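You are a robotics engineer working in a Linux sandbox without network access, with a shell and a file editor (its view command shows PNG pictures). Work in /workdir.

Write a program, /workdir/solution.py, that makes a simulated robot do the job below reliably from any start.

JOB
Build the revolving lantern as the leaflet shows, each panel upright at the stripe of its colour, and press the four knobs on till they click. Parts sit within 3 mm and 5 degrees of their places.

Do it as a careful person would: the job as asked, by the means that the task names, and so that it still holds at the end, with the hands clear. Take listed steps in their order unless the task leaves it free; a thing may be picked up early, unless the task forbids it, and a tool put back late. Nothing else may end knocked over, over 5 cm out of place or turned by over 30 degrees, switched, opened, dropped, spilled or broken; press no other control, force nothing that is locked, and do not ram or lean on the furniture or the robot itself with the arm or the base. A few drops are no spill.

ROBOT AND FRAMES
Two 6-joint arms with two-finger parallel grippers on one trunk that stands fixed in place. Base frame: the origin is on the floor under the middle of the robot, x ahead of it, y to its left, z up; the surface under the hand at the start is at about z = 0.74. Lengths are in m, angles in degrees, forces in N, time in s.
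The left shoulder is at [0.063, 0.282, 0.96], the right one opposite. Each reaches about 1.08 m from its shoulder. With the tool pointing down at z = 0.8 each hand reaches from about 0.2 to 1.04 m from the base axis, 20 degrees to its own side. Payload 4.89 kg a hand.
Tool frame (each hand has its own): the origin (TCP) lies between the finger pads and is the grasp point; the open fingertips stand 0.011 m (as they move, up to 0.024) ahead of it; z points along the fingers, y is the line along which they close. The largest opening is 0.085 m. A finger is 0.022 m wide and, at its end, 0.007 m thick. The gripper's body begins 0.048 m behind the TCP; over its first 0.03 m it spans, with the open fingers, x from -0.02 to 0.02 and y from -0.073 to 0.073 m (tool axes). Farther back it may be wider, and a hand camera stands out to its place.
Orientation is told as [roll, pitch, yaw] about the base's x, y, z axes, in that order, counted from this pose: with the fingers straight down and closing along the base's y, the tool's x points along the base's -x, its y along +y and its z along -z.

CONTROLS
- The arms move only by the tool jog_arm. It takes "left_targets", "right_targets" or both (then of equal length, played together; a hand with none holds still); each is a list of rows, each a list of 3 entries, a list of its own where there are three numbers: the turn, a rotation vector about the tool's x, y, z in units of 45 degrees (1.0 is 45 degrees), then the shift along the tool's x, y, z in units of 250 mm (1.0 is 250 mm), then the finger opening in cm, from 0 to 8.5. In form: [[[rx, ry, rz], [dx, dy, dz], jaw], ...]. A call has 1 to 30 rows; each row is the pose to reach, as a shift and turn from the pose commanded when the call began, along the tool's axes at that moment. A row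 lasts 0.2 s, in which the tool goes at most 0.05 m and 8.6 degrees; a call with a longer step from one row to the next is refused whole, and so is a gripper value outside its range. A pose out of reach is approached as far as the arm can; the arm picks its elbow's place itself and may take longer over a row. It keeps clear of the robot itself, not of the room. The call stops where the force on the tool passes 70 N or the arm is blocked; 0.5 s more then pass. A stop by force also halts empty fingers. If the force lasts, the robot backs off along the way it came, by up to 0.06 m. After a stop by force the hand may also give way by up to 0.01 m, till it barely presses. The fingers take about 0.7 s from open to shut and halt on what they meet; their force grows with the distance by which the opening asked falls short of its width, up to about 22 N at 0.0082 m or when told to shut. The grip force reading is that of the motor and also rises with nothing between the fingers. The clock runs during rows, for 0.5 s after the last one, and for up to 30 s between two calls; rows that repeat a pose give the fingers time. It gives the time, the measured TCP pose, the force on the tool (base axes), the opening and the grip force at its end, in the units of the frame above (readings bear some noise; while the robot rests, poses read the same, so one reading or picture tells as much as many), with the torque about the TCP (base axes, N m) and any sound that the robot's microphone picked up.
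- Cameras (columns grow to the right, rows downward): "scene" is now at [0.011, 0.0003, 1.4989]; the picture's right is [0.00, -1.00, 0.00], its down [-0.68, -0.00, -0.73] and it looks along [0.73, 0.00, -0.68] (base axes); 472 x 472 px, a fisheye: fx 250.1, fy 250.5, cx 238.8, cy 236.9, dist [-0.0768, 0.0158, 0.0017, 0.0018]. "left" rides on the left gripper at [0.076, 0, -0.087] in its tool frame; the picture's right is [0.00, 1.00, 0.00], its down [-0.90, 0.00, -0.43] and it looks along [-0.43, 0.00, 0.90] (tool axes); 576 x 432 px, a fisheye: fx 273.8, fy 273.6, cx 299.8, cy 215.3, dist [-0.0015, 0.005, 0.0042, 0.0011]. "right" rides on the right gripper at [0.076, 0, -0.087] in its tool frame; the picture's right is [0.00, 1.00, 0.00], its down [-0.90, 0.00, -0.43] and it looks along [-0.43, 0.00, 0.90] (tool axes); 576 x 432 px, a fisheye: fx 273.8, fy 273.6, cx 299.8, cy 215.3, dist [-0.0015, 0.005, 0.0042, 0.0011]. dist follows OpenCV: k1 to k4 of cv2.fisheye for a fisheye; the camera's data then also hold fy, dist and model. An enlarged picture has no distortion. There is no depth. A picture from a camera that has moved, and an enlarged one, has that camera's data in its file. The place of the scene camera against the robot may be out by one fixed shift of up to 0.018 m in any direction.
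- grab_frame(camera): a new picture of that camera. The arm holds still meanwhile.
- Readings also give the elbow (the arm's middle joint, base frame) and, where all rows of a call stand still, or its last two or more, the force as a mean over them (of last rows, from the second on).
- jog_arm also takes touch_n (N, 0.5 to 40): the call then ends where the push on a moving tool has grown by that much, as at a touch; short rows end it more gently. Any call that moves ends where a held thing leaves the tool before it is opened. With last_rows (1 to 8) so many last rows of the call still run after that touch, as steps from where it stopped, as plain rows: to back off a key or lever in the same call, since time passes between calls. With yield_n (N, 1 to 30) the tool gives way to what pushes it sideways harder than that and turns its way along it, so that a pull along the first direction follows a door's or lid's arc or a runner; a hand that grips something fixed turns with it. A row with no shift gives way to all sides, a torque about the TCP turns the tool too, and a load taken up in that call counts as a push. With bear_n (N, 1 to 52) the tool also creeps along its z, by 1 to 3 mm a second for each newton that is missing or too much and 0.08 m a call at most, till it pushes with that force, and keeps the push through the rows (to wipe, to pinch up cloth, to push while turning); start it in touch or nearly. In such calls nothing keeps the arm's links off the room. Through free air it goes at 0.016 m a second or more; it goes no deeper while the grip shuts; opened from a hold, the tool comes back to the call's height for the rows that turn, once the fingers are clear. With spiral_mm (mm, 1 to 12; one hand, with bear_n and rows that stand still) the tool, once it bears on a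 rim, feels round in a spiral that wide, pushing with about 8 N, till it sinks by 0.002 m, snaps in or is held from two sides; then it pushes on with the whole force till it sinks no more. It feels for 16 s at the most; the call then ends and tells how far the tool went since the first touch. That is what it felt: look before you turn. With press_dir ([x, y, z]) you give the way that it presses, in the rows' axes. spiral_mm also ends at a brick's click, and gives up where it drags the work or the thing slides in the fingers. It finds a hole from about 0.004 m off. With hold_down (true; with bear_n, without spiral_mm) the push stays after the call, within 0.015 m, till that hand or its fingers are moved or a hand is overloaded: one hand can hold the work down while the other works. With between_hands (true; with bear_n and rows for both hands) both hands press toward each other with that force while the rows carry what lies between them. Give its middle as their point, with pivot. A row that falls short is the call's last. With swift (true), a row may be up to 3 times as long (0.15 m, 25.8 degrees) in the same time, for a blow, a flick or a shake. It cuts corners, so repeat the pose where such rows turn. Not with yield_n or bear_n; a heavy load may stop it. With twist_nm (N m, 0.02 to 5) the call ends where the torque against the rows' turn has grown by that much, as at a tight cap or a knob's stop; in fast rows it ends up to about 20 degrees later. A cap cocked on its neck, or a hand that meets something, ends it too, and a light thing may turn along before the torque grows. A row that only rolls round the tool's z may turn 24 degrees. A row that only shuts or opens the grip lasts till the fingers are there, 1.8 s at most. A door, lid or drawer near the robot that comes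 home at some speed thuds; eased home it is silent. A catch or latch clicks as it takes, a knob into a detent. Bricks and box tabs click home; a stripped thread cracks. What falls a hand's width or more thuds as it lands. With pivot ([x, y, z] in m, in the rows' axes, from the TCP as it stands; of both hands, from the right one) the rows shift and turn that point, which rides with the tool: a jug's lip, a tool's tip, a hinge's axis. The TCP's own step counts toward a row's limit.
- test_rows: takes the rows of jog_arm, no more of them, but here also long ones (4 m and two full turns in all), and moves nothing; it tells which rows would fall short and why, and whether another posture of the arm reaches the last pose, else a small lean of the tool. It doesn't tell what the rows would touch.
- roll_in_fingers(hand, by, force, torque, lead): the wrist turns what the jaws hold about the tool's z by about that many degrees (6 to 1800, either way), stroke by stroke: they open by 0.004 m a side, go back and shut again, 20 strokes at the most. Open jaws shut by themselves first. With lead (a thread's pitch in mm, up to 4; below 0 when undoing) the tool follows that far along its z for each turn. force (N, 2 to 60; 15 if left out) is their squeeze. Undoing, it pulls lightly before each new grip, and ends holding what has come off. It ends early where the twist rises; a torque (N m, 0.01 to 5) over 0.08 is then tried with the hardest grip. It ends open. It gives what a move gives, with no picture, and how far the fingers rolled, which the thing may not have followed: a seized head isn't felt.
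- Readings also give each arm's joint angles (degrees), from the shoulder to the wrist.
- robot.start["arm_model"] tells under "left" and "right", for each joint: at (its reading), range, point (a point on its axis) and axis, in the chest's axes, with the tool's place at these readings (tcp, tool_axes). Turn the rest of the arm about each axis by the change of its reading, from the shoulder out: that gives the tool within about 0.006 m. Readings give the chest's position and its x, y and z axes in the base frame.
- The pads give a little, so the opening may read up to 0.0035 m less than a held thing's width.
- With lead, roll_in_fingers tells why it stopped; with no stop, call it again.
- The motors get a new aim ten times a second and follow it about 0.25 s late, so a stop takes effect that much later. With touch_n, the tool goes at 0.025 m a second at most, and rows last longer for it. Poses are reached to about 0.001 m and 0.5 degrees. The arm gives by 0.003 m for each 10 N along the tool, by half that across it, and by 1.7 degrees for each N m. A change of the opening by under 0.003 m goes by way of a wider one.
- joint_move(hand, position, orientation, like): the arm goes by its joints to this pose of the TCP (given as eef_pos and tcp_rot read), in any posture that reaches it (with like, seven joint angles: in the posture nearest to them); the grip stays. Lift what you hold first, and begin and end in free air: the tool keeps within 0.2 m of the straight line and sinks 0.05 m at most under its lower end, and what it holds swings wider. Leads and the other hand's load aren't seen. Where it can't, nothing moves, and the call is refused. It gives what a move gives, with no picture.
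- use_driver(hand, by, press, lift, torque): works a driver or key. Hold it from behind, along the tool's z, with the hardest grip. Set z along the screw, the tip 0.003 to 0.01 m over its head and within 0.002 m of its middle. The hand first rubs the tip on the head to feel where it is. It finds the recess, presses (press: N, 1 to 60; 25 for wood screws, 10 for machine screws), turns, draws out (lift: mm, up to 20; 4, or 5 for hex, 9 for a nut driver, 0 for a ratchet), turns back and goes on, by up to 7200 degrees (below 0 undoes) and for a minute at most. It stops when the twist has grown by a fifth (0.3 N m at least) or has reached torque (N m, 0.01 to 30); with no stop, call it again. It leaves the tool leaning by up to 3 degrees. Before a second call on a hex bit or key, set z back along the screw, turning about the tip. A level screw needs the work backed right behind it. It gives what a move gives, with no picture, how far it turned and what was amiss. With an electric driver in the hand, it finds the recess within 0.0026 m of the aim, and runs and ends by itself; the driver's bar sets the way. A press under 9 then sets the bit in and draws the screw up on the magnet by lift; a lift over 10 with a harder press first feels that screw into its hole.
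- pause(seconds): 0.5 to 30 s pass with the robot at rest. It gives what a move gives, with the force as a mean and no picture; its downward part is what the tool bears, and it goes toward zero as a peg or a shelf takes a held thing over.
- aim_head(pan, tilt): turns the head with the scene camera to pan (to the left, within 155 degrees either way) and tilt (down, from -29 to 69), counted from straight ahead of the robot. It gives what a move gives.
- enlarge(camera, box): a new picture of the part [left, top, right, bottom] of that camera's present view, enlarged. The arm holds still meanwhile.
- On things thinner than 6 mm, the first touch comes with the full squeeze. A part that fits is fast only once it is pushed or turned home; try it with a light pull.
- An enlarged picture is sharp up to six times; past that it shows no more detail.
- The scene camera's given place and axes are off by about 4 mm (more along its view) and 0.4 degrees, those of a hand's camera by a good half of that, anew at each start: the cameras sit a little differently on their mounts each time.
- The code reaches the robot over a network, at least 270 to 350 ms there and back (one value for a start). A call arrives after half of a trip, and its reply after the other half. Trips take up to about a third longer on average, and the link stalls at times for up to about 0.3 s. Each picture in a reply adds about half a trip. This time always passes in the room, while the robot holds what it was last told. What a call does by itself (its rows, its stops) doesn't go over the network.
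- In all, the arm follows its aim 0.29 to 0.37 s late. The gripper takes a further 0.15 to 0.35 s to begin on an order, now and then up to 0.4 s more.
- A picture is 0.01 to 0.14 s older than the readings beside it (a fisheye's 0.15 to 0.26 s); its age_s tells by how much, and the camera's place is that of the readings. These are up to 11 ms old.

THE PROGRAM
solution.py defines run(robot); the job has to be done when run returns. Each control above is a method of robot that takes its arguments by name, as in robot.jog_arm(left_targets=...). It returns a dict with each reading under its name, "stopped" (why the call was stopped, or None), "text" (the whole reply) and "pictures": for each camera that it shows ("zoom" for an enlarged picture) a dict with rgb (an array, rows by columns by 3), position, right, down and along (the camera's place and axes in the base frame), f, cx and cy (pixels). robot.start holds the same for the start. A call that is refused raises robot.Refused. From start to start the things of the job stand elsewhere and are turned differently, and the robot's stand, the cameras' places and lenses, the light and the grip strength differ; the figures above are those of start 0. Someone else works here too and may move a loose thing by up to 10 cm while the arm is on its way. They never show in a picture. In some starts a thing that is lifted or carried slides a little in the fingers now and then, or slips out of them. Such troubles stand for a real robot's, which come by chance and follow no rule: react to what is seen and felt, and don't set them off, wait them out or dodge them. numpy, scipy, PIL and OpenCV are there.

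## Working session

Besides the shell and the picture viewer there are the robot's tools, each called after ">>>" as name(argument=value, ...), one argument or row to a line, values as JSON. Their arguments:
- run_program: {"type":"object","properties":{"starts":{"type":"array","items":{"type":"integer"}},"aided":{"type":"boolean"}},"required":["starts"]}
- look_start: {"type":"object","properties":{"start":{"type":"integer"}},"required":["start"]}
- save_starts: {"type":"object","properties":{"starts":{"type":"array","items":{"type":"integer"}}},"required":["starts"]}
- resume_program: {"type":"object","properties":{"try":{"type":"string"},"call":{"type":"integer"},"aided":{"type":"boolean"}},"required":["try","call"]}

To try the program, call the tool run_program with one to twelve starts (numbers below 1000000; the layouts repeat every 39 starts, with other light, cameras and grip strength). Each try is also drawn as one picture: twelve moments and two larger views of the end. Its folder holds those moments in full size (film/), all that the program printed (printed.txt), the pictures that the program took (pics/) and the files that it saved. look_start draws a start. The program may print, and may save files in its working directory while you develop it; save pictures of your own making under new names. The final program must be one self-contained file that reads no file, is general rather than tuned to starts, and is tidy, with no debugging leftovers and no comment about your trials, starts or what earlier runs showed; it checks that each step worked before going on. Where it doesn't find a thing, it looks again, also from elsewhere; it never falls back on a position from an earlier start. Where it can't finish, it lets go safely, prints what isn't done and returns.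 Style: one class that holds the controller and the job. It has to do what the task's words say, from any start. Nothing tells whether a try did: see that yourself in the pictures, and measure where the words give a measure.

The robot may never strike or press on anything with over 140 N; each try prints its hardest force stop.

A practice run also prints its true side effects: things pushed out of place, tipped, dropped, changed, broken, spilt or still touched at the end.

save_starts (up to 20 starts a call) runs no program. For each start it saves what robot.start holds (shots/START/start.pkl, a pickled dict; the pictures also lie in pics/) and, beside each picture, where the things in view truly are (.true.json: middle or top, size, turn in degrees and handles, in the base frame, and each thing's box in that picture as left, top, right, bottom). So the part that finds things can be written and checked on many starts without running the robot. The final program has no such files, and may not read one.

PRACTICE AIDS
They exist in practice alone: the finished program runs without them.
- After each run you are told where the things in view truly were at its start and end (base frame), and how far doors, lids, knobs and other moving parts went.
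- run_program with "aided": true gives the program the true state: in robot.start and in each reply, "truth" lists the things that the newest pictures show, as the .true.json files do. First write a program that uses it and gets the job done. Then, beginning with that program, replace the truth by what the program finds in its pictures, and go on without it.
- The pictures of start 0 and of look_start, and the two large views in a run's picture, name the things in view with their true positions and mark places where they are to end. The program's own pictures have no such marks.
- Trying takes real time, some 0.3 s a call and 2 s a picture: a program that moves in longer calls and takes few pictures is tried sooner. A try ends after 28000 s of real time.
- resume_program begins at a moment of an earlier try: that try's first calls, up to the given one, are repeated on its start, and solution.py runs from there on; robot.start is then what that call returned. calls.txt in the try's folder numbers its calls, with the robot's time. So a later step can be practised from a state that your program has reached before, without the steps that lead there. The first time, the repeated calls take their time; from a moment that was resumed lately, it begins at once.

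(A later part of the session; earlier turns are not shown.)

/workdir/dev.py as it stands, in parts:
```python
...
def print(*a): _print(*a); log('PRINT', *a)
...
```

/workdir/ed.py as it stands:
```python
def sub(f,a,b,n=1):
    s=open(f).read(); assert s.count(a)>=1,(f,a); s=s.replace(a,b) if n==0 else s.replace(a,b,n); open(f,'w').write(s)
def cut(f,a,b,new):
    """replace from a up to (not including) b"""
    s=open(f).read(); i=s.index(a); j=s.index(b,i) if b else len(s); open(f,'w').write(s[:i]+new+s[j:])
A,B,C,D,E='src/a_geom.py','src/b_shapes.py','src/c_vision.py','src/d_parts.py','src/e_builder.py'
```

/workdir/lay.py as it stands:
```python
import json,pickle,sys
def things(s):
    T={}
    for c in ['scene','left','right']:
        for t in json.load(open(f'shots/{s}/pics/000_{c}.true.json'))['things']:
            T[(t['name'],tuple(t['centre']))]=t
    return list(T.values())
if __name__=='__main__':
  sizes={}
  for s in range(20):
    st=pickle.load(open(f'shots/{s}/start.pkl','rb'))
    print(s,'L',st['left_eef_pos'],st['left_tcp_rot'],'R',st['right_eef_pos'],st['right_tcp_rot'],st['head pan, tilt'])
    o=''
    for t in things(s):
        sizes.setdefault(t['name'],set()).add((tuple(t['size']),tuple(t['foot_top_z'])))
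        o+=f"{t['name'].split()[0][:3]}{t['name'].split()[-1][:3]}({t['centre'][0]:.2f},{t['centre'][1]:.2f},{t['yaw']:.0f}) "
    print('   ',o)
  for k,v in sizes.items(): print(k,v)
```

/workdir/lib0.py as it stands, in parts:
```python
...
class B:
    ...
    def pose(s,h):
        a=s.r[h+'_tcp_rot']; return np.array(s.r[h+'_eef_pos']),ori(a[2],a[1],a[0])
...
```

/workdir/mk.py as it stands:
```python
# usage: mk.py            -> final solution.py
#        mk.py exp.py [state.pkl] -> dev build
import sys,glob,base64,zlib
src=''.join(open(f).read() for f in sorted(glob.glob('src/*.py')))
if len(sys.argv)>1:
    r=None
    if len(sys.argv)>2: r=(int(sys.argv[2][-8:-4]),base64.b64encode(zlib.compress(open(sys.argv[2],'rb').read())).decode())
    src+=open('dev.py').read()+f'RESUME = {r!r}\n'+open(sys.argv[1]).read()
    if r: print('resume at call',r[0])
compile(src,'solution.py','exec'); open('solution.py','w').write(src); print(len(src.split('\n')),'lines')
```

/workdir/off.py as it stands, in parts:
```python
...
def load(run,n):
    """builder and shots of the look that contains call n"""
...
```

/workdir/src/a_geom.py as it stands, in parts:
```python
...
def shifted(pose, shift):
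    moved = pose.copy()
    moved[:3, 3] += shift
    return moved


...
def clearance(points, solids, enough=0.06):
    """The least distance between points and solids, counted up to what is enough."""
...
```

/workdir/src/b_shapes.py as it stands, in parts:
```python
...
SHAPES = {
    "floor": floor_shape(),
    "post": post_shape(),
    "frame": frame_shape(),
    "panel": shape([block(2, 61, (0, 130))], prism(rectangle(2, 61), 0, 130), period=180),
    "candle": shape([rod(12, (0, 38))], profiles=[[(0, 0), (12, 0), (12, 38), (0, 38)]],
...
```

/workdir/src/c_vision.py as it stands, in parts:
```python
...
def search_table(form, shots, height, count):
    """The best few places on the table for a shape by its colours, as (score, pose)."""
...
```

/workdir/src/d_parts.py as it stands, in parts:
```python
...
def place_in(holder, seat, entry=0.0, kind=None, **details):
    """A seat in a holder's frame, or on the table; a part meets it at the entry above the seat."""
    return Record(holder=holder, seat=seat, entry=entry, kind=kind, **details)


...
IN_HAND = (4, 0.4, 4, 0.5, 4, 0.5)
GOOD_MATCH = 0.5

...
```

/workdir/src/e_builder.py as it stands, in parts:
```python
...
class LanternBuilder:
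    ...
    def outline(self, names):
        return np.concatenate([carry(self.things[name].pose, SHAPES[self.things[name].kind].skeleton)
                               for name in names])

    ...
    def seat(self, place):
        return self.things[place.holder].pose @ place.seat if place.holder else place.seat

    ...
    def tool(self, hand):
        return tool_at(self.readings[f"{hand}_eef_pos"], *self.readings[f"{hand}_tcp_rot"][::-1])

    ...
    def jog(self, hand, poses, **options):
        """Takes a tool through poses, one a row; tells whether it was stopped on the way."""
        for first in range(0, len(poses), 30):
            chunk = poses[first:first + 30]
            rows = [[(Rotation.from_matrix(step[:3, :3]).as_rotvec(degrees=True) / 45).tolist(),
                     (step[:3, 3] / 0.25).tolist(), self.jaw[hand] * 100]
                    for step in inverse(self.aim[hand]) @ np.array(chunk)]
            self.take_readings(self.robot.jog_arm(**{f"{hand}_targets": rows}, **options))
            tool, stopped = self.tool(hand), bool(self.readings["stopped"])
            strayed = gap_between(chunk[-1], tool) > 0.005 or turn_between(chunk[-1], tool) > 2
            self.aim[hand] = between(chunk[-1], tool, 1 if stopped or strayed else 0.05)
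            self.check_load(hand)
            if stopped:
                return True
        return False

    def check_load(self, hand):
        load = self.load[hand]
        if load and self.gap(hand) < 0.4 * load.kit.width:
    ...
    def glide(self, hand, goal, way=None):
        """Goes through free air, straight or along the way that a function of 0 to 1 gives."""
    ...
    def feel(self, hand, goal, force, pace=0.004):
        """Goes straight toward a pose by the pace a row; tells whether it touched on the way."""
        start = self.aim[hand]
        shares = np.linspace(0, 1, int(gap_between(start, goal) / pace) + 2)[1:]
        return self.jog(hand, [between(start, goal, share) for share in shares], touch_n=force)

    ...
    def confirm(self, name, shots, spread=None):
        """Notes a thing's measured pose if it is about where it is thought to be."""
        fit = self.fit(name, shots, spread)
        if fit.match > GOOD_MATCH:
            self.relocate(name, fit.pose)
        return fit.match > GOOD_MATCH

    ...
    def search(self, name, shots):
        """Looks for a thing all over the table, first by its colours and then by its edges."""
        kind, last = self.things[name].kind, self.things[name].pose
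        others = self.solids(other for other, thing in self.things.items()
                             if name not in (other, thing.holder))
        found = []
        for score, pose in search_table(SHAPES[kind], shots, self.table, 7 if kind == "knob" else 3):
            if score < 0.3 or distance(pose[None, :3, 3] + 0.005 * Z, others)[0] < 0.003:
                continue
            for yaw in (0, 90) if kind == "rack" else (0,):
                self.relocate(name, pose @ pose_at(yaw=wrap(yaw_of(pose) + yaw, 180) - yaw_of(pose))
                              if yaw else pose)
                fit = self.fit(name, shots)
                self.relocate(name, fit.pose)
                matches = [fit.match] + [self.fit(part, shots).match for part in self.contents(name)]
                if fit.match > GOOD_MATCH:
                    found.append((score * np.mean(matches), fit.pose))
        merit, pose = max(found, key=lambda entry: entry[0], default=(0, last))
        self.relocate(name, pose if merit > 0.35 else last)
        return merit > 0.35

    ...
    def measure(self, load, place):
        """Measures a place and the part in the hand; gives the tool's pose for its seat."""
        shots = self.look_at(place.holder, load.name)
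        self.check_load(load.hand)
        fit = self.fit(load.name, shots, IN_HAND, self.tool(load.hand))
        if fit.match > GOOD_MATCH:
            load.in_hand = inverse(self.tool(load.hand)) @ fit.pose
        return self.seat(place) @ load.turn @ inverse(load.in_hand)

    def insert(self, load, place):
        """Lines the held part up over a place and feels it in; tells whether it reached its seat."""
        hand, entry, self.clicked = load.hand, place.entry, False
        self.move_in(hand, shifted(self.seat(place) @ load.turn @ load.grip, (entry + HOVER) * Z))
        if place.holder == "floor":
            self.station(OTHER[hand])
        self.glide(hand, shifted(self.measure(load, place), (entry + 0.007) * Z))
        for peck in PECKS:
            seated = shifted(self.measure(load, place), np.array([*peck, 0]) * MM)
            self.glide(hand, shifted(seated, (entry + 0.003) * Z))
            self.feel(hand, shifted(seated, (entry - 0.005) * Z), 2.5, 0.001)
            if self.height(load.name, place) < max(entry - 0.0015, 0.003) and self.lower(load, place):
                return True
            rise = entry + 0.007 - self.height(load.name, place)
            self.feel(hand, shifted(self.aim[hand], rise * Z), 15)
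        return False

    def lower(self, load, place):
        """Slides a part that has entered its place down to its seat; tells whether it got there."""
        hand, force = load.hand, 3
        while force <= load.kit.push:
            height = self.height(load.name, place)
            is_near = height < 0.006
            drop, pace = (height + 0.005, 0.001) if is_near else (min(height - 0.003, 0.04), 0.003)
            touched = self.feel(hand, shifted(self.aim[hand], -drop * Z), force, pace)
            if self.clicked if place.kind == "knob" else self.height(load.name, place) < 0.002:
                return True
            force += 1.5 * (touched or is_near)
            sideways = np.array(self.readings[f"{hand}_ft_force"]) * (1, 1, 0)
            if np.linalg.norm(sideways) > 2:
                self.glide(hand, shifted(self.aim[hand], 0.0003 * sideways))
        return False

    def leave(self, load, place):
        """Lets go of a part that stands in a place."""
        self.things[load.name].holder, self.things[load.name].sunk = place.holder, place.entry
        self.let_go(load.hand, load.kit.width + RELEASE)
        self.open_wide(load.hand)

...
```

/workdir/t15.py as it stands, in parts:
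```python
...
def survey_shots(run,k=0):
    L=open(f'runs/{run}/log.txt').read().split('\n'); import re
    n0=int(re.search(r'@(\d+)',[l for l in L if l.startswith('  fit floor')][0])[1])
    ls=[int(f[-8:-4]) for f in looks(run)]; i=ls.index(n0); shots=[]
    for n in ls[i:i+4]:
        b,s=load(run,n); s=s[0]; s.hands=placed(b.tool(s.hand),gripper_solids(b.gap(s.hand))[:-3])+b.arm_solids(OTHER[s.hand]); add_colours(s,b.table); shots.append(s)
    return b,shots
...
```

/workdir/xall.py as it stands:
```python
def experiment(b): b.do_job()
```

```bash
cd /workdir && cat > t16.py <<'E'
from t15 import *
for run in sys.argv[1:]:
    b,shots=survey_shots(run)
    print(run,{k:[round(float(s),2) for s,p in search_table(SHAPES[k],shots,b.table,3)] for k in ('rack','post block','floor')})
E
python t16.py 018_start7 018_start8 021_start0 021_start2 018_start13 018_start16 018_start3 018_start11
```

```text
018_start7 {'rack': [0.7, 0.49, 0.42], 'post block': [0.77, 0.67, 0.59], 'floor': [0.81, 0.17, 0.03]}
018_start8 {'rack': [0.67, 0.51, 0.43], 'post block': [0.76, 0.62, 0.61], 'floor': [0.7, 0.27, 0.19]}
021_start0 {'rack': [0.67, 0.5, 0.48], 'post block': [0.79, 0.64, 0.61], 'floor': [0.82, 0.16, 0.04]}
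021_start2 {'rack': [0.71, 0.45, 0.43], 'post block': [0.87, 0.65, 0.61], 'floor': [0.83, 0.26, 0.09]}
018_start13 {'rack': [0.74, 0.48, 0.45], 'post block': [0.82, 0.65, 0.61], 'floor': [0.8, 0.17, 0.12]}
018_start16 {'rack': [0.67, 0.52, 0.47], 'post block': [0.72, 0.64, 0.62], 'floor': [0.8, 0.22, 0.2]}
018_start3 {'rack': [0.73, 0.45, 0.45], 'post block': [0.82, 0.62, 0.6], 'floor': [0.68, 0.24, 0.01]}
018_start11 {'rack': [0.71, 0.47, 0.45], 'post block': [0.82, 0.63, 0.6], 'floor': [0.8, 0.24, 0.21]}
```

```bash
cd /workdir && python - <<'E'
from ed import *
sub(E,'''                if fit.match > GOOD_MATCH:
                    found.append''','''                if fit.match > GOOD_MATCH and clearance(self.outline([name]), others) > -0.003:
                    found.append''')
sub(E,'''pose if merit > 0.35 else last)
        return merit > 0.35''','''pose if merit > 0.4 else last)
        return merit > 0.4''')
sub(E,'''            return False
        period = SHAPES[thing.kind].period
''','''            return False
        thing.pose[2, 3] = max(thing.pose[2, 3], seat[2, 3])
        period = SHAPES[thing.kind].period
''')
cut(E,'    def lower(','    def leave(','''    def lower(self, load, place):
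        """Slides a part that has entered its place down to its seat; tells whether it got there."""
        hand, force = load.hand, 3
        while force <= load.kit.push:
            height = self.height(load.name, place)
            drop = height + 0.005 if height < 0.006 else min(height - 0.003, 0.04)
            pace = 0.001 if height < 0.006 else 0.003 if force == 3 else 0.002
            touched = self.feel(hand, shifted(self.aim[hand], -drop * Z), force, pace)
            if self.clicked if place.kind == "knob" else self.height(load.name, place) < place.play:
                return True
            force += 1.5 if touched or height < 0.006 else 0
            sideways = np.array(self.readings[f"{hand}_ft_force"]) * (1, 1, 0)
            if np.linalg.norm(sideways) > 2:
                self.glide(hand, shifted(self.aim[hand], 0.0003 * sideways))
        return False

''')
sub(D,'entry=entry, kind=kind, **details)','entry=entry, kind=kind,\n                  play=0.002 if holder else 0.005, **details)')
sub(E,'max(entry - 0.0015, 0.003) and','max(entry - 0.0015, place.play) and')
sub(E,'''        fit = self.fit(load.name, shots, IN_HAND, self.tool(load.hand))
        if fit.match > GOOD_MATCH:
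''','''        fit = self.fit(load.name, shots, IN_HAND, self.tool(load.hand))
        if fit.match < 0.7:
            fit = max(fit, self.fit(load.name, shots, SLID, self.tool(load.hand)), key=lambda f: f.match)
        if fit.match > GOOD_MATCH:
''')
sub(D,'GOOD_MATCH = 0.5','SLID = (8, 0.4, 8, 0.5, 12, 0.5)\nGOOD_MATCH = 0.5')
E
sed -i 's/touch_n'"'"': (\[\\d.\]+)/touch_n'"'"': (?:np.float64.)?([\\d.]+)/' sm.py; grep touch_n sm.py; python mk.py xall.py
```

```text
                tn=re.search(r"touch_n': (?:np.float64.)?([\d.]+)",l); out+=f" T{tn[1] if tn else '?STOP'}"
1593 lines
```

>>> run_program(
  starts=[1,3,4,5,6,7,8,9,10,11,12,13],
)

```text
start 1: the program ran to its end; ended at 1491 s after 620 calls; force stops 0; side effects: none; picture: runs/022_start1/film.png
truly, at the start (base frame, m): stub candle middle [0.795, -0.474, 0.759], turned 83.0 degrees; picture drum middle [1.009, 0.168, 0.784], turned -21.0 degrees; grooved post middle [0.774, -0.168, 0.836], turned -111.0 degrees; grooved post middle [0.756, -0.216, 0.836], turned -111.0 degrees; grooved post middle [0.737, -0.265, 0.836], turned -111.0 degrees; grooved post middle [0.719, -0.313, 0.836], turned -111.0 degrees; red blossom panel middle [0.752, 0.199, 0.813], turned -75.0 degrees; yellow butterfly panel middle [0.67, 0.177, 0.813], turned -75.0 degrees; green lotus panel middle [0.792, 0.21, 0.813], turned -75.0 degrees; blue moon panel middle [0.711, 0.188, 0.813], turned -75.0 degrees; top frame middle [0.939, -0.325, 0.744], turned 38.0 degrees; corner knob middle [0.748, 0.408, 0.752], turned 154.0 degrees; corner knob middle [0.879, 0.288, 0.752], turned -159.0 degrees; corner knob middle [0.822, 0.358, 0.752], turned 112.0 degrees; panel block middle [0.735,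 0.195, 0.753], turned -75.0 degrees
truly, at the end (base frame, m): stub candle middle [0.82, -0.045, 0.769], turned 39.0 degrees; picture drum middle [0.821, -0.022, 0.846], turned -46.0 degrees; grooved post middle [0.889, 0.04, 0.835], turned 177.0 degrees; grooved post middle [0.883, -0.091, 0.835], turned 87.0 degrees; grooved post middle [0.759, 0.045, 0.835], turned -93.0 degrees; grooved post middle [0.754, -0.084, 0.835], turned -3.0 degrees; red blossom panel middle [0.756, -0.02, 0.835], turned -92.0 degrees; yellow butterfly panel middle [0.818, -0.088, 0.835], turned -3.0 degrees; green lotus panel middle [0.885, -0.026, 0.835], turned -93.0 degrees; blue moon panel middle [0.823, 0.042, 0.835], turned -2.0 degrees; top frame middle [0.822, -0.022, 0.906], turned -2.0 degrees; corner knob middle [0.759, 0.045, 0.923], turned 112.0 degrees; corner knob middle [0.889, 0.04, 0.923], turned 19.0 degrees; corner knob middle [0.883, -0.091, 0.923], turned 158.0 degrees; corner knob middle [0.754, -0.084, 0.923], turned 69.0 degrees
Setback: the fingers missed drum.
The lantern is built.

start 3: the program ran to its end; ended at 1499 s after 615 calls; force stops 0; side effects: none; picture: runs/022_start3/film.png
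truly, at the start (base frame, m): stub candle middle [0.985, -0.454, 0.759], turned 70.0 degrees; picture drum middle [0.989, 0.514, 0.784], turned 86.0 degrees; grooved post middle [0.75, -0.075, 0.836], turned -70.0 degrees; grooved post middle [0.767, -0.124, 0.836], turned -70.0 degrees; grooved post middle [0.785, -0.173, 0.836], turned -70.0 degrees; grooved post middle [0.803, -0.222, 0.836], turned -70.0 degrees; red blossom panel middle [0.89, 0.312, 0.813], turned -84.0 degrees; yellow butterfly panel middle [0.807, 0.303, 0.813], turned -84.0 degrees; green lotus panel middle [0.932, 0.316, 0.813], turned -84.0 degrees; blue moon panel middle [0.848, 0.307, 0.813], turned -84.0 degrees; top frame middle [1.065, -0.23, 0.744], turned -130.0 degrees; corner knob middle [0.755, 0.455, 0.752], turned 172.0 degrees; corner knob middle [0.794, 0.588, 0.752], turned 175.0 degrees; corner knob middle [0.73, 0.349, 0.752], turned -98.0 degrees; corner knob middle [0.854, 0.481, 0.752], turned -101.0 degrees; post block middle [0.776, -0.148, 0.755], turned -70.0 degrees
truly, at the end (base frame, m): stub candle middle [0.872, 0.049, 0.769], turned 169.0 degrees; picture drum middle [0.872, 0.071, 0.846], turned 67.0 degrees; grooved post middle [0.936, 0.138, 0.835], turned -179.0 degrees; grooved post middle [0.806, 0.135, 0.835], turned -89.0 degrees; grooved post middle [0.809, 0.006, 0.835], turned 1.0 degrees; grooved post middle [0.939, 0.008, 0.835], turned 91.0 degrees; red blossom panel middle [0.807, 0.07, 0.835], turned -89.0 degrees; yellow butterfly panel middle [0.874, 0.007, 0.835], turned 0.0 degrees; green lotus panel middle [0.937, 0.072, 0.835], turned -89.0 degrees; blue moon panel middle [0.871, 0.137, 0.835], turned 2.0 degrees; top frame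 middle [0.874, 0.071, 0.906], turned -179.0 degrees; corner knob middle [0.806, 0.135, 0.923], turned 135.0 degrees; corner knob middle [0.939, 0.008, 0.923], turned 138.0 degrees; corner knob middle [0.936, 0.138, 0.923], turned -116.0 degrees; corner knob middle [0.809, 0.006, 0.923], turned -160.0 degrees
Setback: frame slipped out of the fingers.
The lantern is built.

start 4: the program ran to its end; ended at 1370 s after 582 calls; force stops 0; side effects: none; picture: runs/022_start4/film.png
truly, at the start (base frame, m): stub candle middle [0.712, -0.232, 0.759], turned -120.0 degrees; picture drum middle [0.691, 0.273, 0.784], turned -135.0 degrees; grooved post middle [0.775, -0.149, 0.836], turned -88.0 degrees; grooved post middle [0.777, -0.201, 0.836], turned -88.0 degrees; grooved post middle [0.778, -0.253, 0.836], turned -88.0 degrees; grooved post middle [0.78, -0.305, 0.836], turned -88.0 degrees; red blossom panel middle [0.892, 0.223, 0.813], turned -90.0 degrees; yellow butterfly panel middle [0.808, 0.224, 0.813], turned -90.0 degrees; green lotus panel middle [0.934, 0.223, 0.813], turned -90.0 degrees; blue moon panel middle [0.85, 0.223, 0.813], turned -90.0 degrees; top frame middle [0.953, -0.219, 0.744], turned 61.0 degrees; corner knob middle [0.637, 0.388, 0.752], turned -155.0 degrees; corner knob middle [0.727, 0.398, 0.752], turned -138.0 degrees; corner knob middle [0.89, 0.41, 0.752], turned -162.0 degrees; corner knob middle [0.84, 0.376, 0.752], turned -14.0 degrees; post block middle [0.778, -0.227, 0.755], turned -88.0 degrees
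truly, at the end (base frame, m): stub candle middle [0.82, 0.007, 0.769], turned -60.0 degrees; picture drum middle [0.821, 0.03, 0.846], turned -154.0 degrees; grooved post middle [0.885, 0.096, 0.835], turned -180.0 degrees; grooved post middle [0.755, 0.095, 0.835], turned -89.0 degrees; grooved post middle [0.756, -0.036, 0.835], turned 0.0 degrees; grooved post middle [0.886, -0.035, 0.835], turned 90.0 degrees; red blossom panel middle [0.755, 0.029, 0.835], turned -90.0 degrees; yellow butterfly panel middle [0.82, -0.036, 0.835], turned 0.0 degrees; green lotus panel middle [0.885, 0.031, 0.835], turned -90.0 degrees; blue moon panel middle [0.819, 0.096, 0.835], turned 1.0 degrees; top frame middle [0.821, 0.03, 0.906], turned 91.0 degrees; corner knob middle [0.755, 0.095, 0.923], turned 167.0 degrees; corner knob middle [0.756, -0.036, 0.923], turned -157.0 degrees; corner knob middle [0.885, 0.096, 0.923], turned 180.0 degrees; corner knob middle [0.886, -0.035, 0.923], turned -36.0 degrees
The lantern is built.

start 5: the program ran to its end; ended at 1010 s after 392 calls; force stops 0; side effects: none; picture: runs/022_start5/film.png
truly, at the start (base frame, m): stub candle middle [0.901, -0.436, 0.759], turned 57.0 degrees; picture drum middle [1.039, 0.358, 0.784], turned -104.0 degrees; grooved post middle [0.749, -0.194, 0.836], turned -70.0 degrees; grooved post middle [0.766, -0.243, 0.836], turned -70.0 degrees; grooved post middle [0.784, -0.292, 0.836], turned -70.0 degrees; grooved post middle [0.802, -0.341, 0.836], turned -70.0 degrees; red blossom panel middle [0.801, 0.189, 0.813], turned -101.0 degrees; yellow butterfly panel middle [0.719, 0.205, 0.813], turned -101.0 degrees; green lotus panel middle [0.842, 0.18, 0.813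], turned -101.0 degrees; blue moon panel middle [0.76, 0.197, 0.813], turned -101.0 degrees; top frame middle [1.018, -0.305, 0.744], turned -173.0 degrees; corner knob middle [0.651, 0.369, 0.752], turned 154.0 degrees; corner knob middle [0.712, 0.384, 0.752], turned -135.0 degrees; corner knob middle [0.753, 0.329, 0.752], turned 19.0 degrees; corner knob middle [0.825, 0.315, 0.752], turned 68.0 degrees; panel block middle [0.784, 0.192, 0.753], turned -101.0 degrees
truly, at the end (base frame, m): stub candle middle [0.821, -0.043, 0.769], turned 56.0 degrees; picture drum middle [0.821, -0.02, 0.846], turned -145.0 degrees; grooved post middle [0.887, 0.045, 0.835], turned 180.0 degrees; grooved post middle [0.757, 0.046, 0.835], turned -89.0 degrees; grooved post middle [0.756, -0.084, 0.835], turned -2.0 degrees; grooved post middle [0.886, -0.085, 0.835], turned 90.0 degrees; red blossom panel middle [0.8, 0.189, 0.813], turned -101.0 degrees; yellow butterfly panel middle [0.718, 0.205, 0.813], turned -101.0 degrees; green lotus panel middle [0.842, 0.181, 0.813], turned -101.0 degrees; blue moon panel middle [0.764, 0.198, 0.813], turned -101.0 degrees; top frame middle [1.018, -0.305, 0.744], turned -173.0 degrees; corner knob middle [0.651, 0.369, 0.752], turned 154.0 degrees; corner knob middle [0.712, 0.384, 0.752], turned -135.0 degrees; corner knob middle [0.753, 0.329, 0.752], turned 19.0 degrees; corner knob middle [0.825, 0.315, 0.752], turned 68.0 degrees
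Setback: panel 1 slipped out of the fingers.
Setback: the right arm was stopped: stopped in row 1 (left hand): the held thing left the tool; the commanded pose is now the measured one.
Setback: the fingers missed panel 1.
Setback: the fingers missed panel 1.
Setback: the fingers missed panel 1.
Giving up: a step failed again and again.
Not built in: blue panel, green panel, yellow panel, red panel, frame, yellow-green knob, green-blue knob, red-yellow knob, blue-red knob.

start 6: the program ran to its end; ended at 1452 s after 597 calls; force stops 0; side effects: none; picture: runs/022_start6/film.png
truly, at the start (base frame, m): stub candle middle [0.645, -0.241, 0.759], turned -138.0 degrees; picture drum middle [0.716, 0.3, 0.784], turned 120.0 degrees; grooved post middle [0.749, -0.196, 0.836], turned -84.0 degrees; grooved post middle [0.755, -0.248, 0.836], turned -84.0 degrees; grooved post middle [0.76, -0.3, 0.836], turned -84.0 degrees; grooved post middle [0.765, -0.352, 0.836], turned -84.0 degrees; red blossom panel middle [0.928, 0.243, 0.813], turned -89.0 degrees; yellow butterfly panel middle [0.844, 0.241, 0.813], turned -89.0 degrees; green lotus panel middle [0.97, 0.244, 0.813], turned -89.0 degrees; blue moon panel middle [0.886, 0.242, 0.813], turned -89.0 degrees; top frame middle [0.934, -0.216, 0.744], turned -54.0 degrees; corner knob middle [0.671, 0.396, 0.752], turned -120.0 degrees; corner knob middle [0.718, 0.525, 0.752], turned -152.0 degrees; corner knob middle [0.807, 0.428, 0.752], turned -45.0 degrees; corner knob middle [0.921, 0.525, 0.752], turned -102.0 degrees; post block middle [0.757, -0.274, 0.755], turned -84.0 degrees
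truly, at the end (base frame, m): stub candle middle [0.822, 0.007, 0.769], turned 163.0 degrees; picture drum middle [0.822, 0.031, 0.846], turned 101.0 degrees; grooved post middle [0.887, 0.097, 0.835], turned -179.0 degrees; grooved post middle [0.757, 0.095, 0.835], turned -89.0 degrees; grooved post middle [0.758, -0.035, 0.835], turned 1.0 degrees; grooved post middle [0.889, -0.034, 0.835], turned 91.0 degrees; red blossom panel middle [0.757, 0.03, 0.835], turned -89.0 degrees; yellow butterfly panel middle [0.823, -0.035, 0.835], turned 0.0 degrees; green lotus panel middle [0.887, 0.033, 0.835], turned -89.0 degrees; blue moon panel middle [0.822, 0.096, 0.835], turned 2.0 degrees; top frame middle [0.822, 0.03, 0.906], turned 1.0 degrees; corner knob middle [0.756, 0.095, 0.923], turned -159.0 degrees; corner knob middle [0.889, -0.034, 0.923], turned 170.0 degrees; corner knob middle [0.758, -0.036, 0.923], turned -84.0 degrees; corner knob middle [0.887, 0.097, 0.923], turned -141.0 degrees
The lantern is built.

start 7: the program ran to its end; ended at 1415 s after 594 calls; force stops 0; side effects: none; picture: runs/022_start7/film.png
truly, at the start (base frame, m): stub candle middle [0.683, -0.377, 0.759], turned -29.0 degrees; picture drum middle [0.957, 0.284, 0.784], turned 125.0 degrees; grooved post middle [0.793, -0.273, 0.836], turned -77.0 degrees; grooved post middle [0.804, -0.324, 0.836], turned -77.0 degrees; grooved post middle [0.816, -0.374, 0.836], turned -77.0 degrees; grooved post middle [0.827, -0.425, 0.836], turned -77.0 degrees; red blossom panel middle [0.808, 0.084, 0.813], turned -86.0 degrees; yellow butterfly panel middle [0.724, 0.077, 0.813], turned -86.0 degrees; green lotus panel middle [0.85, 0.087, 0.813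], turned -86.0 degrees; blue moon panel middle [0.766, 0.08, 0.813], turned -86.0 degrees; top frame middle [0.783, -0.634, 0.744], turned -1.0 degrees; corner knob middle [0.737, 0.194, 0.752], turned 106.0 degrees; corner knob middle [0.777, 0.326, 0.752], turned -73.0 degrees; corner knob middle [0.846, 0.225, 0.752], turned 81.0 degrees; corner knob middle [0.693, 0.288, 0.752], turned -111.0 degrees; panel block middle [0.79, 0.082, 0.753], turned -86.0 degrees
truly, at the end (base frame, m): stub candle middle [0.82, -0.146, 0.769], turned -91.0 degrees; picture drum middle [0.822, -0.123, 0.846], turned 103.0 degrees; grooved post middle [0.89, -0.061, 0.835], turned 177.0 degrees; grooved post middle [0.76, -0.055, 0.835], turned -93.0 degrees; grooved post middle [0.754, -0.185, 0.835], turned -3.0 degrees; grooved post middle [0.884, -0.191, 0.835], turned 87.0 degrees; red blossom panel middle [0.756, -0.12, 0.835], turned -93.0 degrees; yellow butterfly panel middle [0.818, -0.188, 0.835], turned 177.0 degrees; green lotus panel middle [0.886, -0.125, 0.835], turned -93.0 degrees; blue moon panel middle [0.825, -0.058, 0.835], turned -2.0 degrees; top frame middle [0.823, -0.122, 0.906], turned -3.0 degrees; corner knob middle [0.884, -0.191, 0.923], turned 63.0 degrees; corner knob middle [0.754, -0.185, 0.923], turned -116.0 degrees; corner knob middle [0.76, -0.055, 0.923], turned 57.0 degrees; corner knob middle [0.89, -0.061, 0.923], turned -134.0 degrees
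The lantern is built.

start 8: the program ran to its end; ended at 1453 s after 612 calls; force stops 0; side effects: none; picture: runs/022_start8/film.png
truly, at the start (base frame, m): stub candle middle [0.837, -0.24, 0.759], turned 146.0 degrees; picture drum middle [0.991, 0.328, 0.784], turned 39.0 degrees; grooved post middle [0.767, -0.119, 0.836], turned -90.0 degrees; grooved post middle [0.767, -0.171, 0.836], turned -90.0 degrees; grooved post middle [0.767, -0.223, 0.836], turned -90.0 degrees; grooved post middle [0.766, -0.275, 0.836], turned -90.0 degrees; red blossom panel middle [0.844, 0.266, 0.813], turned -90.0 degrees; yellow butterfly panel middle [0.76, 0.267, 0.813], turned -90.0 degrees; green lotus panel middle [0.886, 0.266, 0.813], turned -90.0 degrees; blue moon panel middle [0.802, 0.266, 0.813], turned -90.0 degrees; top frame middle [1.007, -0.198, 0.744], turned -50.0 degrees; corner knob middle [0.702, 0.313, 0.752], turned -121.0 degrees; corner knob middle [0.671, 0.355, 0.752], turned 32.0 degrees; corner knob middle [0.736, 0.399, 0.752], turned -73.0 degrees; corner knob middle [0.782, 0.49, 0.752], turned 30.0 degrees; panel block middle [0.827, 0.266, 0.753], turned -90.0 degrees
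truly, at the end (base frame, m): stub candle middle [0.823, 0.057, 0.769], turned 66.0 degrees; picture drum middle [0.823, 0.08, 0.846], turned 20.0 degrees; grooved post middle [0.887, 0.146, 0.835], turned -179.0 degrees; grooved post middle [0.757, 0.144, 0.835], turned -89.0 degrees; grooved post middle [0.759, 0.014, 0.835], turned 1.0 degrees; grooved post middle [0.889, 0.016, 0.835], turned 91.0 degrees; red blossom panel middle [0.758, 0.079, 0.835], turned -89.0 degrees; yellow butterfly panel middle [0.824, 0.015, 0.835], turned 0.0 degrees; green lotus panel middle [0.888, 0.08, 0.835], turned -89.0 degrees; blue moon panel middle [0.822, 0.145, 0.835], turned 2.0 degrees; top frame middle [0.824, 0.08, 0.906], turned 1.0 degrees; corner knob middle [0.889, 0.016, 0.923], turned -135.0 degrees; corner knob middle [0.759, 0.014, 0.923], turned 13.0 degrees; corner knob middle [0.757, 0.144, 0.923], turned -88.0 degrees; corner knob middle [0.887, 0.146, 0.923], turned -8.0 degrees
Setback: the fingers missed drum.
The lantern is built.

start 9: the program ran to its end; ended at 1529 s after 628 calls; force stops 0; side effects: none; picture: runs/022_start9/film.png
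truly, at the start (base frame, m): stub candle middle [0.763, -0.557, 0.759], turned -166.0 degrees; picture drum middle [0.714, 0.195, 0.784], turned -163.0 degrees; grooved post middle [0.71, -0.212, 0.836], turned -73.0 degrees; grooved post middle [0.725, -0.262, 0.836], turned -73.0 degrees; grooved post middle [0.74, -0.311, 0.836], turned -73.0 degrees; grooved post middle [0.755, -0.361, 0.836], turned -73.0 degrees; red blossom panel middle [0.96, 0.213, 0.813], turned -101.0 degrees; yellow butterfly panel middle [0.878, 0.229, 0.813], turned -101.0 degrees; green lotus panel middle [1.001, 0.205, 0.813], turned -101.0 degrees; blue moon panel middle [0.919, 0.221, 0.813], turned -101.0 degrees; top frame middle [0.922, -0.319, 0.744], turned 58.0 degrees; corner knob middle [0.658, 0.302, 0.752], turned -122.0 degrees; corner knob middle [0.671, 0.344, 0.752], turned -21.0 degrees; corner knob middle [0.762, 0.335, 0.752], turned 97.0 degrees; corner knob middle [0.844, 0.423, 0.752], turned 97.0 degrees; post block middle [0.733, -0.287, 0.755], turned -73.0 degrees
truly, at the end (base frame, m): stub candle middle [0.822, -0.042, 0.769], turned 149.0 degrees; picture drum middle [0.822, -0.019, 0.846], turned 178.0 degrees; grooved post middle [0.885, 0.048, 0.835], turned -178.0 degrees; grooved post middle [0.755, 0.044, 0.835], turned -88.0 degrees; grooved post middle [0.759, -0.086, 0.835], turned 1.0 degrees; grooved post middle [0.889, -0.083, 0.835], turned 92.0 degrees; red blossom panel middle [0.756, -0.02, 0.835], turned 92.0 degrees; yellow butterfly panel middle [0.823, -0.084, 0.835], turned -179.0 degrees; green lotus panel middle [0.886, -0.016, 0.835], turned -88.0 degrees; blue moon panel middle [0.82, 0.046, 0.835], turned -177.0 degrees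; top frame middle [0.822, -0.019, 0.906], turned 92.0 degrees; corner knob middle [0.755, 0.044, 0.923], turned -139.0 degrees; corner knob middle [0.759, -0.086, 0.923], turned -80.0 degrees; corner knob middle [0.889, -0.083, 0.923], turned 60.0 degrees; corner knob middle [0.885, 0.048, 0.923], turned 57.0 degrees
The lantern is built.

start 10: the program ran to its end; ended at 1492 s after 599 calls; force stops 0; side effects: none; picture: runs/022_start10/film.png
truly, at the start (base frame, m): stub candle middle [0.706, -0.185, 0.759], turned 163.0 degrees; picture drum middle [0.912, 0.369, 0.784], turned 22.0 degrees; grooved post middle [0.773, -0.245, 0.836], turned -91.0 degrees; grooved post middle [0.772, -0.297, 0.836], turned -91.0 degrees; grooved post middle [0.771, -0.349, 0.836], turned -91.0 degrees; grooved post middle [0.77, -0.401, 0.836], turned -91.0 degrees; red blossom panel middle [0.881, 0.175, 0.813], turned -101.0 degrees; yellow butterfly panel middle [0.798, 0.191, 0.813], turned -101.0 degrees; green lotus panel middle [0.922, 0.167, 0.813], turned -101.0 degrees; blue moon panel middle [0.84, 0.183, 0.813], turned -101.0 degrees; top frame middle [0.935, -0.286, 0.744], turned 43.0 degrees; corner knob middle [0.705, 0.29, 0.752], turned 37.0 degrees; corner knob middle [0.653, 0.453, 0.752], turned 121.0 degrees; corner knob middle [0.655, 0.203, 0.752], turned -132.0 degrees; corner knob middle [0.734, 0.379, 0.752], turned 113.0 degrees; post block middle [0.771, -0.323, 0.755], turned -91.0 degrees
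truly, at the end (base frame, m): stub candle middle [0.821, -0.044, 0.769], turned 102.0 degrees; picture drum middle [0.822, -0.021, 0.846], turned 0.0 degrees; grooved post middle [0.889, 0.042, 0.835], turned 178.0 degrees; grooved post middle [0.759, 0.045, 0.835], turned -91.0 degrees; grooved post middle [0.756, -0.084, 0.835], turned -2.0 degrees; grooved post middle [0.886, -0.088, 0.835], turned 88.0 degrees; red blossom panel middle [0.757, -0.02, 0.835], turned 88.0 degrees; yellow butterfly panel middle [0.821, -0.086, 0.835], turned 178.0 degrees; green lotus panel middle [0.887, -0.024, 0.835], turned -92.0 degrees; blue moon panel middle [0.823, 0.043, 0.835], turned -1.0 degrees; top frame middle [0.823, -0.02, 0.906], turned 88.0 degrees; corner knob middle [0.886, -0.088, 0.923], turned -5.0 degrees; corner knob middle [0.889, 0.042, 0.923], turned 80.0 degrees; corner knob middle [0.759, 0.045, 0.923], turned -153.0 degrees; corner knob middle [0.756, -0.084, 0.923], turned 71.0 degrees
The lantern is built.

start 11: the program ran to its end; ended at 1383 s after 584 calls; force stops 0; side effects: none; picture: runs/022_start11/film.png
truly, at the start (base frame, m): stub candle middle [0.773, -0.431, 0.759], turned 76.0 degrees; picture drum middle [0.977, 0.434, 0.784], turned -14.0 degrees; grooved post middle [0.73, -0.162, 0.836], turned -63.0 degrees; grooved post middle [0.754, -0.208, 0.836], turned -63.0 degrees; grooved post middle [0.778, -0.254, 0.836], turned -63.0 degrees; grooved post middle [0.802, -0.301, 0.836], turned -63.0 degrees; red blossom panel middle [0.892, 0.236, 0.813], turned -86.0 degrees; yellow butterfly panel middle [0.808, 0.23, 0.813], turned -86.0 degrees; green lotus panel middle [0.934, 0.239, 0.813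], turned -86.0 degrees; blue moon panel middle [0.85, 0.233, 0.813], turned -86.0 degrees; top frame middle [1.006, -0.286, 0.744], turned 52.0 degrees; corner knob middle [0.715, 0.218, 0.752], turned -86.0 degrees; corner knob middle [0.735, 0.464, 0.752], turned -124.0 degrees; corner knob middle [0.819, 0.434, 0.752], turned -176.0 degrees; corner knob middle [0.722, 0.347, 0.752], turned -117.0 degrees; post block middle [0.766, -0.231, 0.755], turned -63.0 degrees
truly, at the end (base frame, m): stub candle middle [0.87, 0.007, 0.769], turned 34.0 degrees; picture drum middle [0.87, 0.03, 0.846], turned -33.0 degrees; grooved post middle [0.936, 0.095, 0.835], turned 180.0 degrees; grooved post middle [0.806, 0.095, 0.835], turned -90.0 degrees; grooved post middle [0.805, -0.035, 0.835], turned -1.0 degrees; grooved post middle [0.935, -0.036, 0.835], turned 90.0 degrees; red blossom panel middle [0.805, 0.03, 0.835], turned -90.0 degrees; yellow butterfly panel middle [0.869, -0.036, 0.835], turned -1.0 degrees; green lotus panel middle [0.935, 0.028, 0.835], turned -90.0 degrees; blue moon panel middle [0.87, 0.094, 0.835], turned 0.0 degrees; top frame middle [0.871, 0.03, 0.906], turned 90.0 degrees; corner knob middle [0.805, -0.035, 0.923], turned -106.0 degrees; corner knob middle [0.935, -0.036, 0.923], turned -166.0 degrees; corner knob middle [0.806, 0.095, 0.923], turned 105.0 degrees; corner knob middle [0.936, 0.095, 0.923], turned -137.0 degrees
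The lantern is built.

start 12: the program ran to its end; ended at 1401 s after 588 calls; force stops 0; side effects: none; picture: runs/022_start12/film.png
truly, at the start (base frame, m): stub candle middle [0.824, -0.338, 0.759], turned -102.0 degrees; picture drum middle [0.952, 0.475, 0.784], turned 133.0 degrees; grooved post middle [0.697, -0.125, 0.836], turned -69.0 degrees; grooved post middle [0.715, -0.174, 0.836], turned -69.0 degrees; grooved post middle [0.734, -0.222, 0.836], turned -69.0 degrees; grooved post middle [0.752, -0.271, 0.836], turned -69.0 degrees; red blossom panel middle [0.784, 0.27, 0.813], turned -94.0 degrees; yellow butterfly panel middle [0.701, 0.276, 0.813], turned -94.0 degrees; green lotus panel middle [0.826, 0.267, 0.813], turned -94.0 degrees; blue moon panel middle [0.742, 0.273, 0.813], turned -94.0 degrees; top frame middle [0.899, -0.132, 0.744], turned -95.0 degrees; corner knob middle [0.629, 0.446, 0.752], turned -144.0 degrees; corner knob middle [0.671, 0.494, 0.752], turned -156.0 degrees; corner knob middle [0.926, 0.327, 0.752], turned -72.0 degrees; corner knob middle [0.775, 0.475, 0.752], turned -12.0 degrees; post block middle [0.725, -0.198, 0.755], turned -69.0 degrees
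truly, at the end (base frame, m): stub candle middle [0.822, 0.057, 0.769], turned -162.0 degrees; picture drum middle [0.822, 0.08, 0.846], turned 94.0 degrees; grooved post middle [0.887, 0.145, 0.835], turned -179.0 degrees; grooved post middle [0.757, 0.144, 0.835], turned -90.0 degrees; grooved post middle [0.758, 0.015, 0.835], turned 0.0 degrees; grooved post middle [0.888, 0.015, 0.835], turned 90.0 degrees; red blossom panel middle [0.757, 0.079, 0.835], turned 90.0 degrees; yellow butterfly panel middle [0.823, 0.015, 0.835], turned 179.0 degrees; green lotus panel middle [0.888, 0.079, 0.835], turned 90.0 degrees; blue moon panel middle [0.822, 0.144, 0.835], turned -179.0 degrees; top frame middle [0.823, 0.08, 0.906], turned -90.0 degrees; corner knob middle [0.758, 0.015, 0.923], turned 176.0 degrees; corner knob middle [0.888, 0.015, 0.923], turned 165.0 degrees; corner knob middle [0.887, 0.145, 0.923], turned -91.0 degrees; corner knob middle [0.757, 0.144, 0.923], turned -51.0 degrees
The lantern is built.

start 13: the program ran to its end; ended at 920 s after 382 calls; force stops 0; side effects: none; picture: runs/022_start13/film.png
truly, at the start (base frame, m): stub candle middle [0.858, -0.312, 0.759], turned -39.0 degrees; picture drum middle [1.041, 0.418, 0.784], turned 70.0 degrees; grooved post middle [0.761, -0.174, 0.836], turned -99.0 degrees; grooved post middle [0.753, -0.226, 0.836], turned -99.0 degrees; grooved post middle [0.745, -0.277, 0.836], turned -99.0 degrees; grooved post middle [0.737, -0.328, 0.836], turned -99.0 degrees; red blossom panel middle [0.795, 0.259, 0.813], turned -77.0 degrees; yellow butterfly panel middle [0.713, 0.24, 0.813], turned -77.0 degrees; green lotus panel middle [0.836, 0.269, 0.813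], turned -77.0 degrees; blue moon panel middle [0.754, 0.249, 0.813], turned -77.0 degrees; top frame middle [0.96, -0.194, 0.744], turned 90.0 degrees; corner knob middle [0.68, 0.405, 0.752], turned 96.0 degrees; corner knob middle [0.832, 0.441, 0.752], turned -88.0 degrees; corner knob middle [0.928, 0.378, 0.752], turned -117.0 degrees; corner knob middle [0.745, 0.475, 0.752], turned -13.0 degrees; panel block middle [0.778, 0.255, 0.753], turned -77.0 degrees
truly, at the end (base frame, m): stub candle middle [0.766, 0.007, 0.769], turned -93.0 degrees; picture drum middle [0.766, 0.03, 0.846], turned 33.0 degrees; grooved post middle [0.829, 0.097, 0.835], turned -180.0 degrees; grooved post middle [0.832, -0.033, 0.835], turned 92.0 degrees; grooved post middle [0.699, 0.094, 0.835], turned -88.0 degrees; grooved post middle [0.703, -0.037, 0.835], turned 1.0 degrees; red blossom panel middle [0.794, 0.259, 0.813], turned -77.0 degrees; yellow butterfly panel middle [0.711, 0.238, 0.813], turned -77.0 degrees; green lotus panel middle [0.83, 0.031, 0.835], turned -89.0 degrees; blue moon panel middle [0.764, 0.096, 0.835], turned 2.0 degrees; top frame middle [0.96, -0.194, 0.744], turned 90.0 degrees; corner knob middle [0.68, 0.405, 0.752], turned 96.0 degrees; corner knob middle [0.832, 0.441, 0.752], turned -88.0 degrees; corner knob middle [0.928, 0.378, 0.752], turned -117.0 degrees; corner knob middle [0.745, 0.475, 0.752], turned -13.0 degrees; post block middle [0.749, -0.252, 0.755], turned -99.0 degrees
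Setback: panel 0 slipped out of the fingers.
f.table, 7 if kind == "knob" else 3):
                       ~~~~~~~~~~~~^^^^^^^^^^^^^^^^^^^^^^^^^^^^^^^^^^^^^^^^^^^^^^^^^^^^^^^^^^^^^
  File "solution.py", line 473, in search_table
    score = np.prod([sums[c] / colours.count(c) for c in sums], axis=0) ** (1 / len(sums))
                                                                            ~~^~~~~~~~~~~
ZeroDivisionError: division by zero
```

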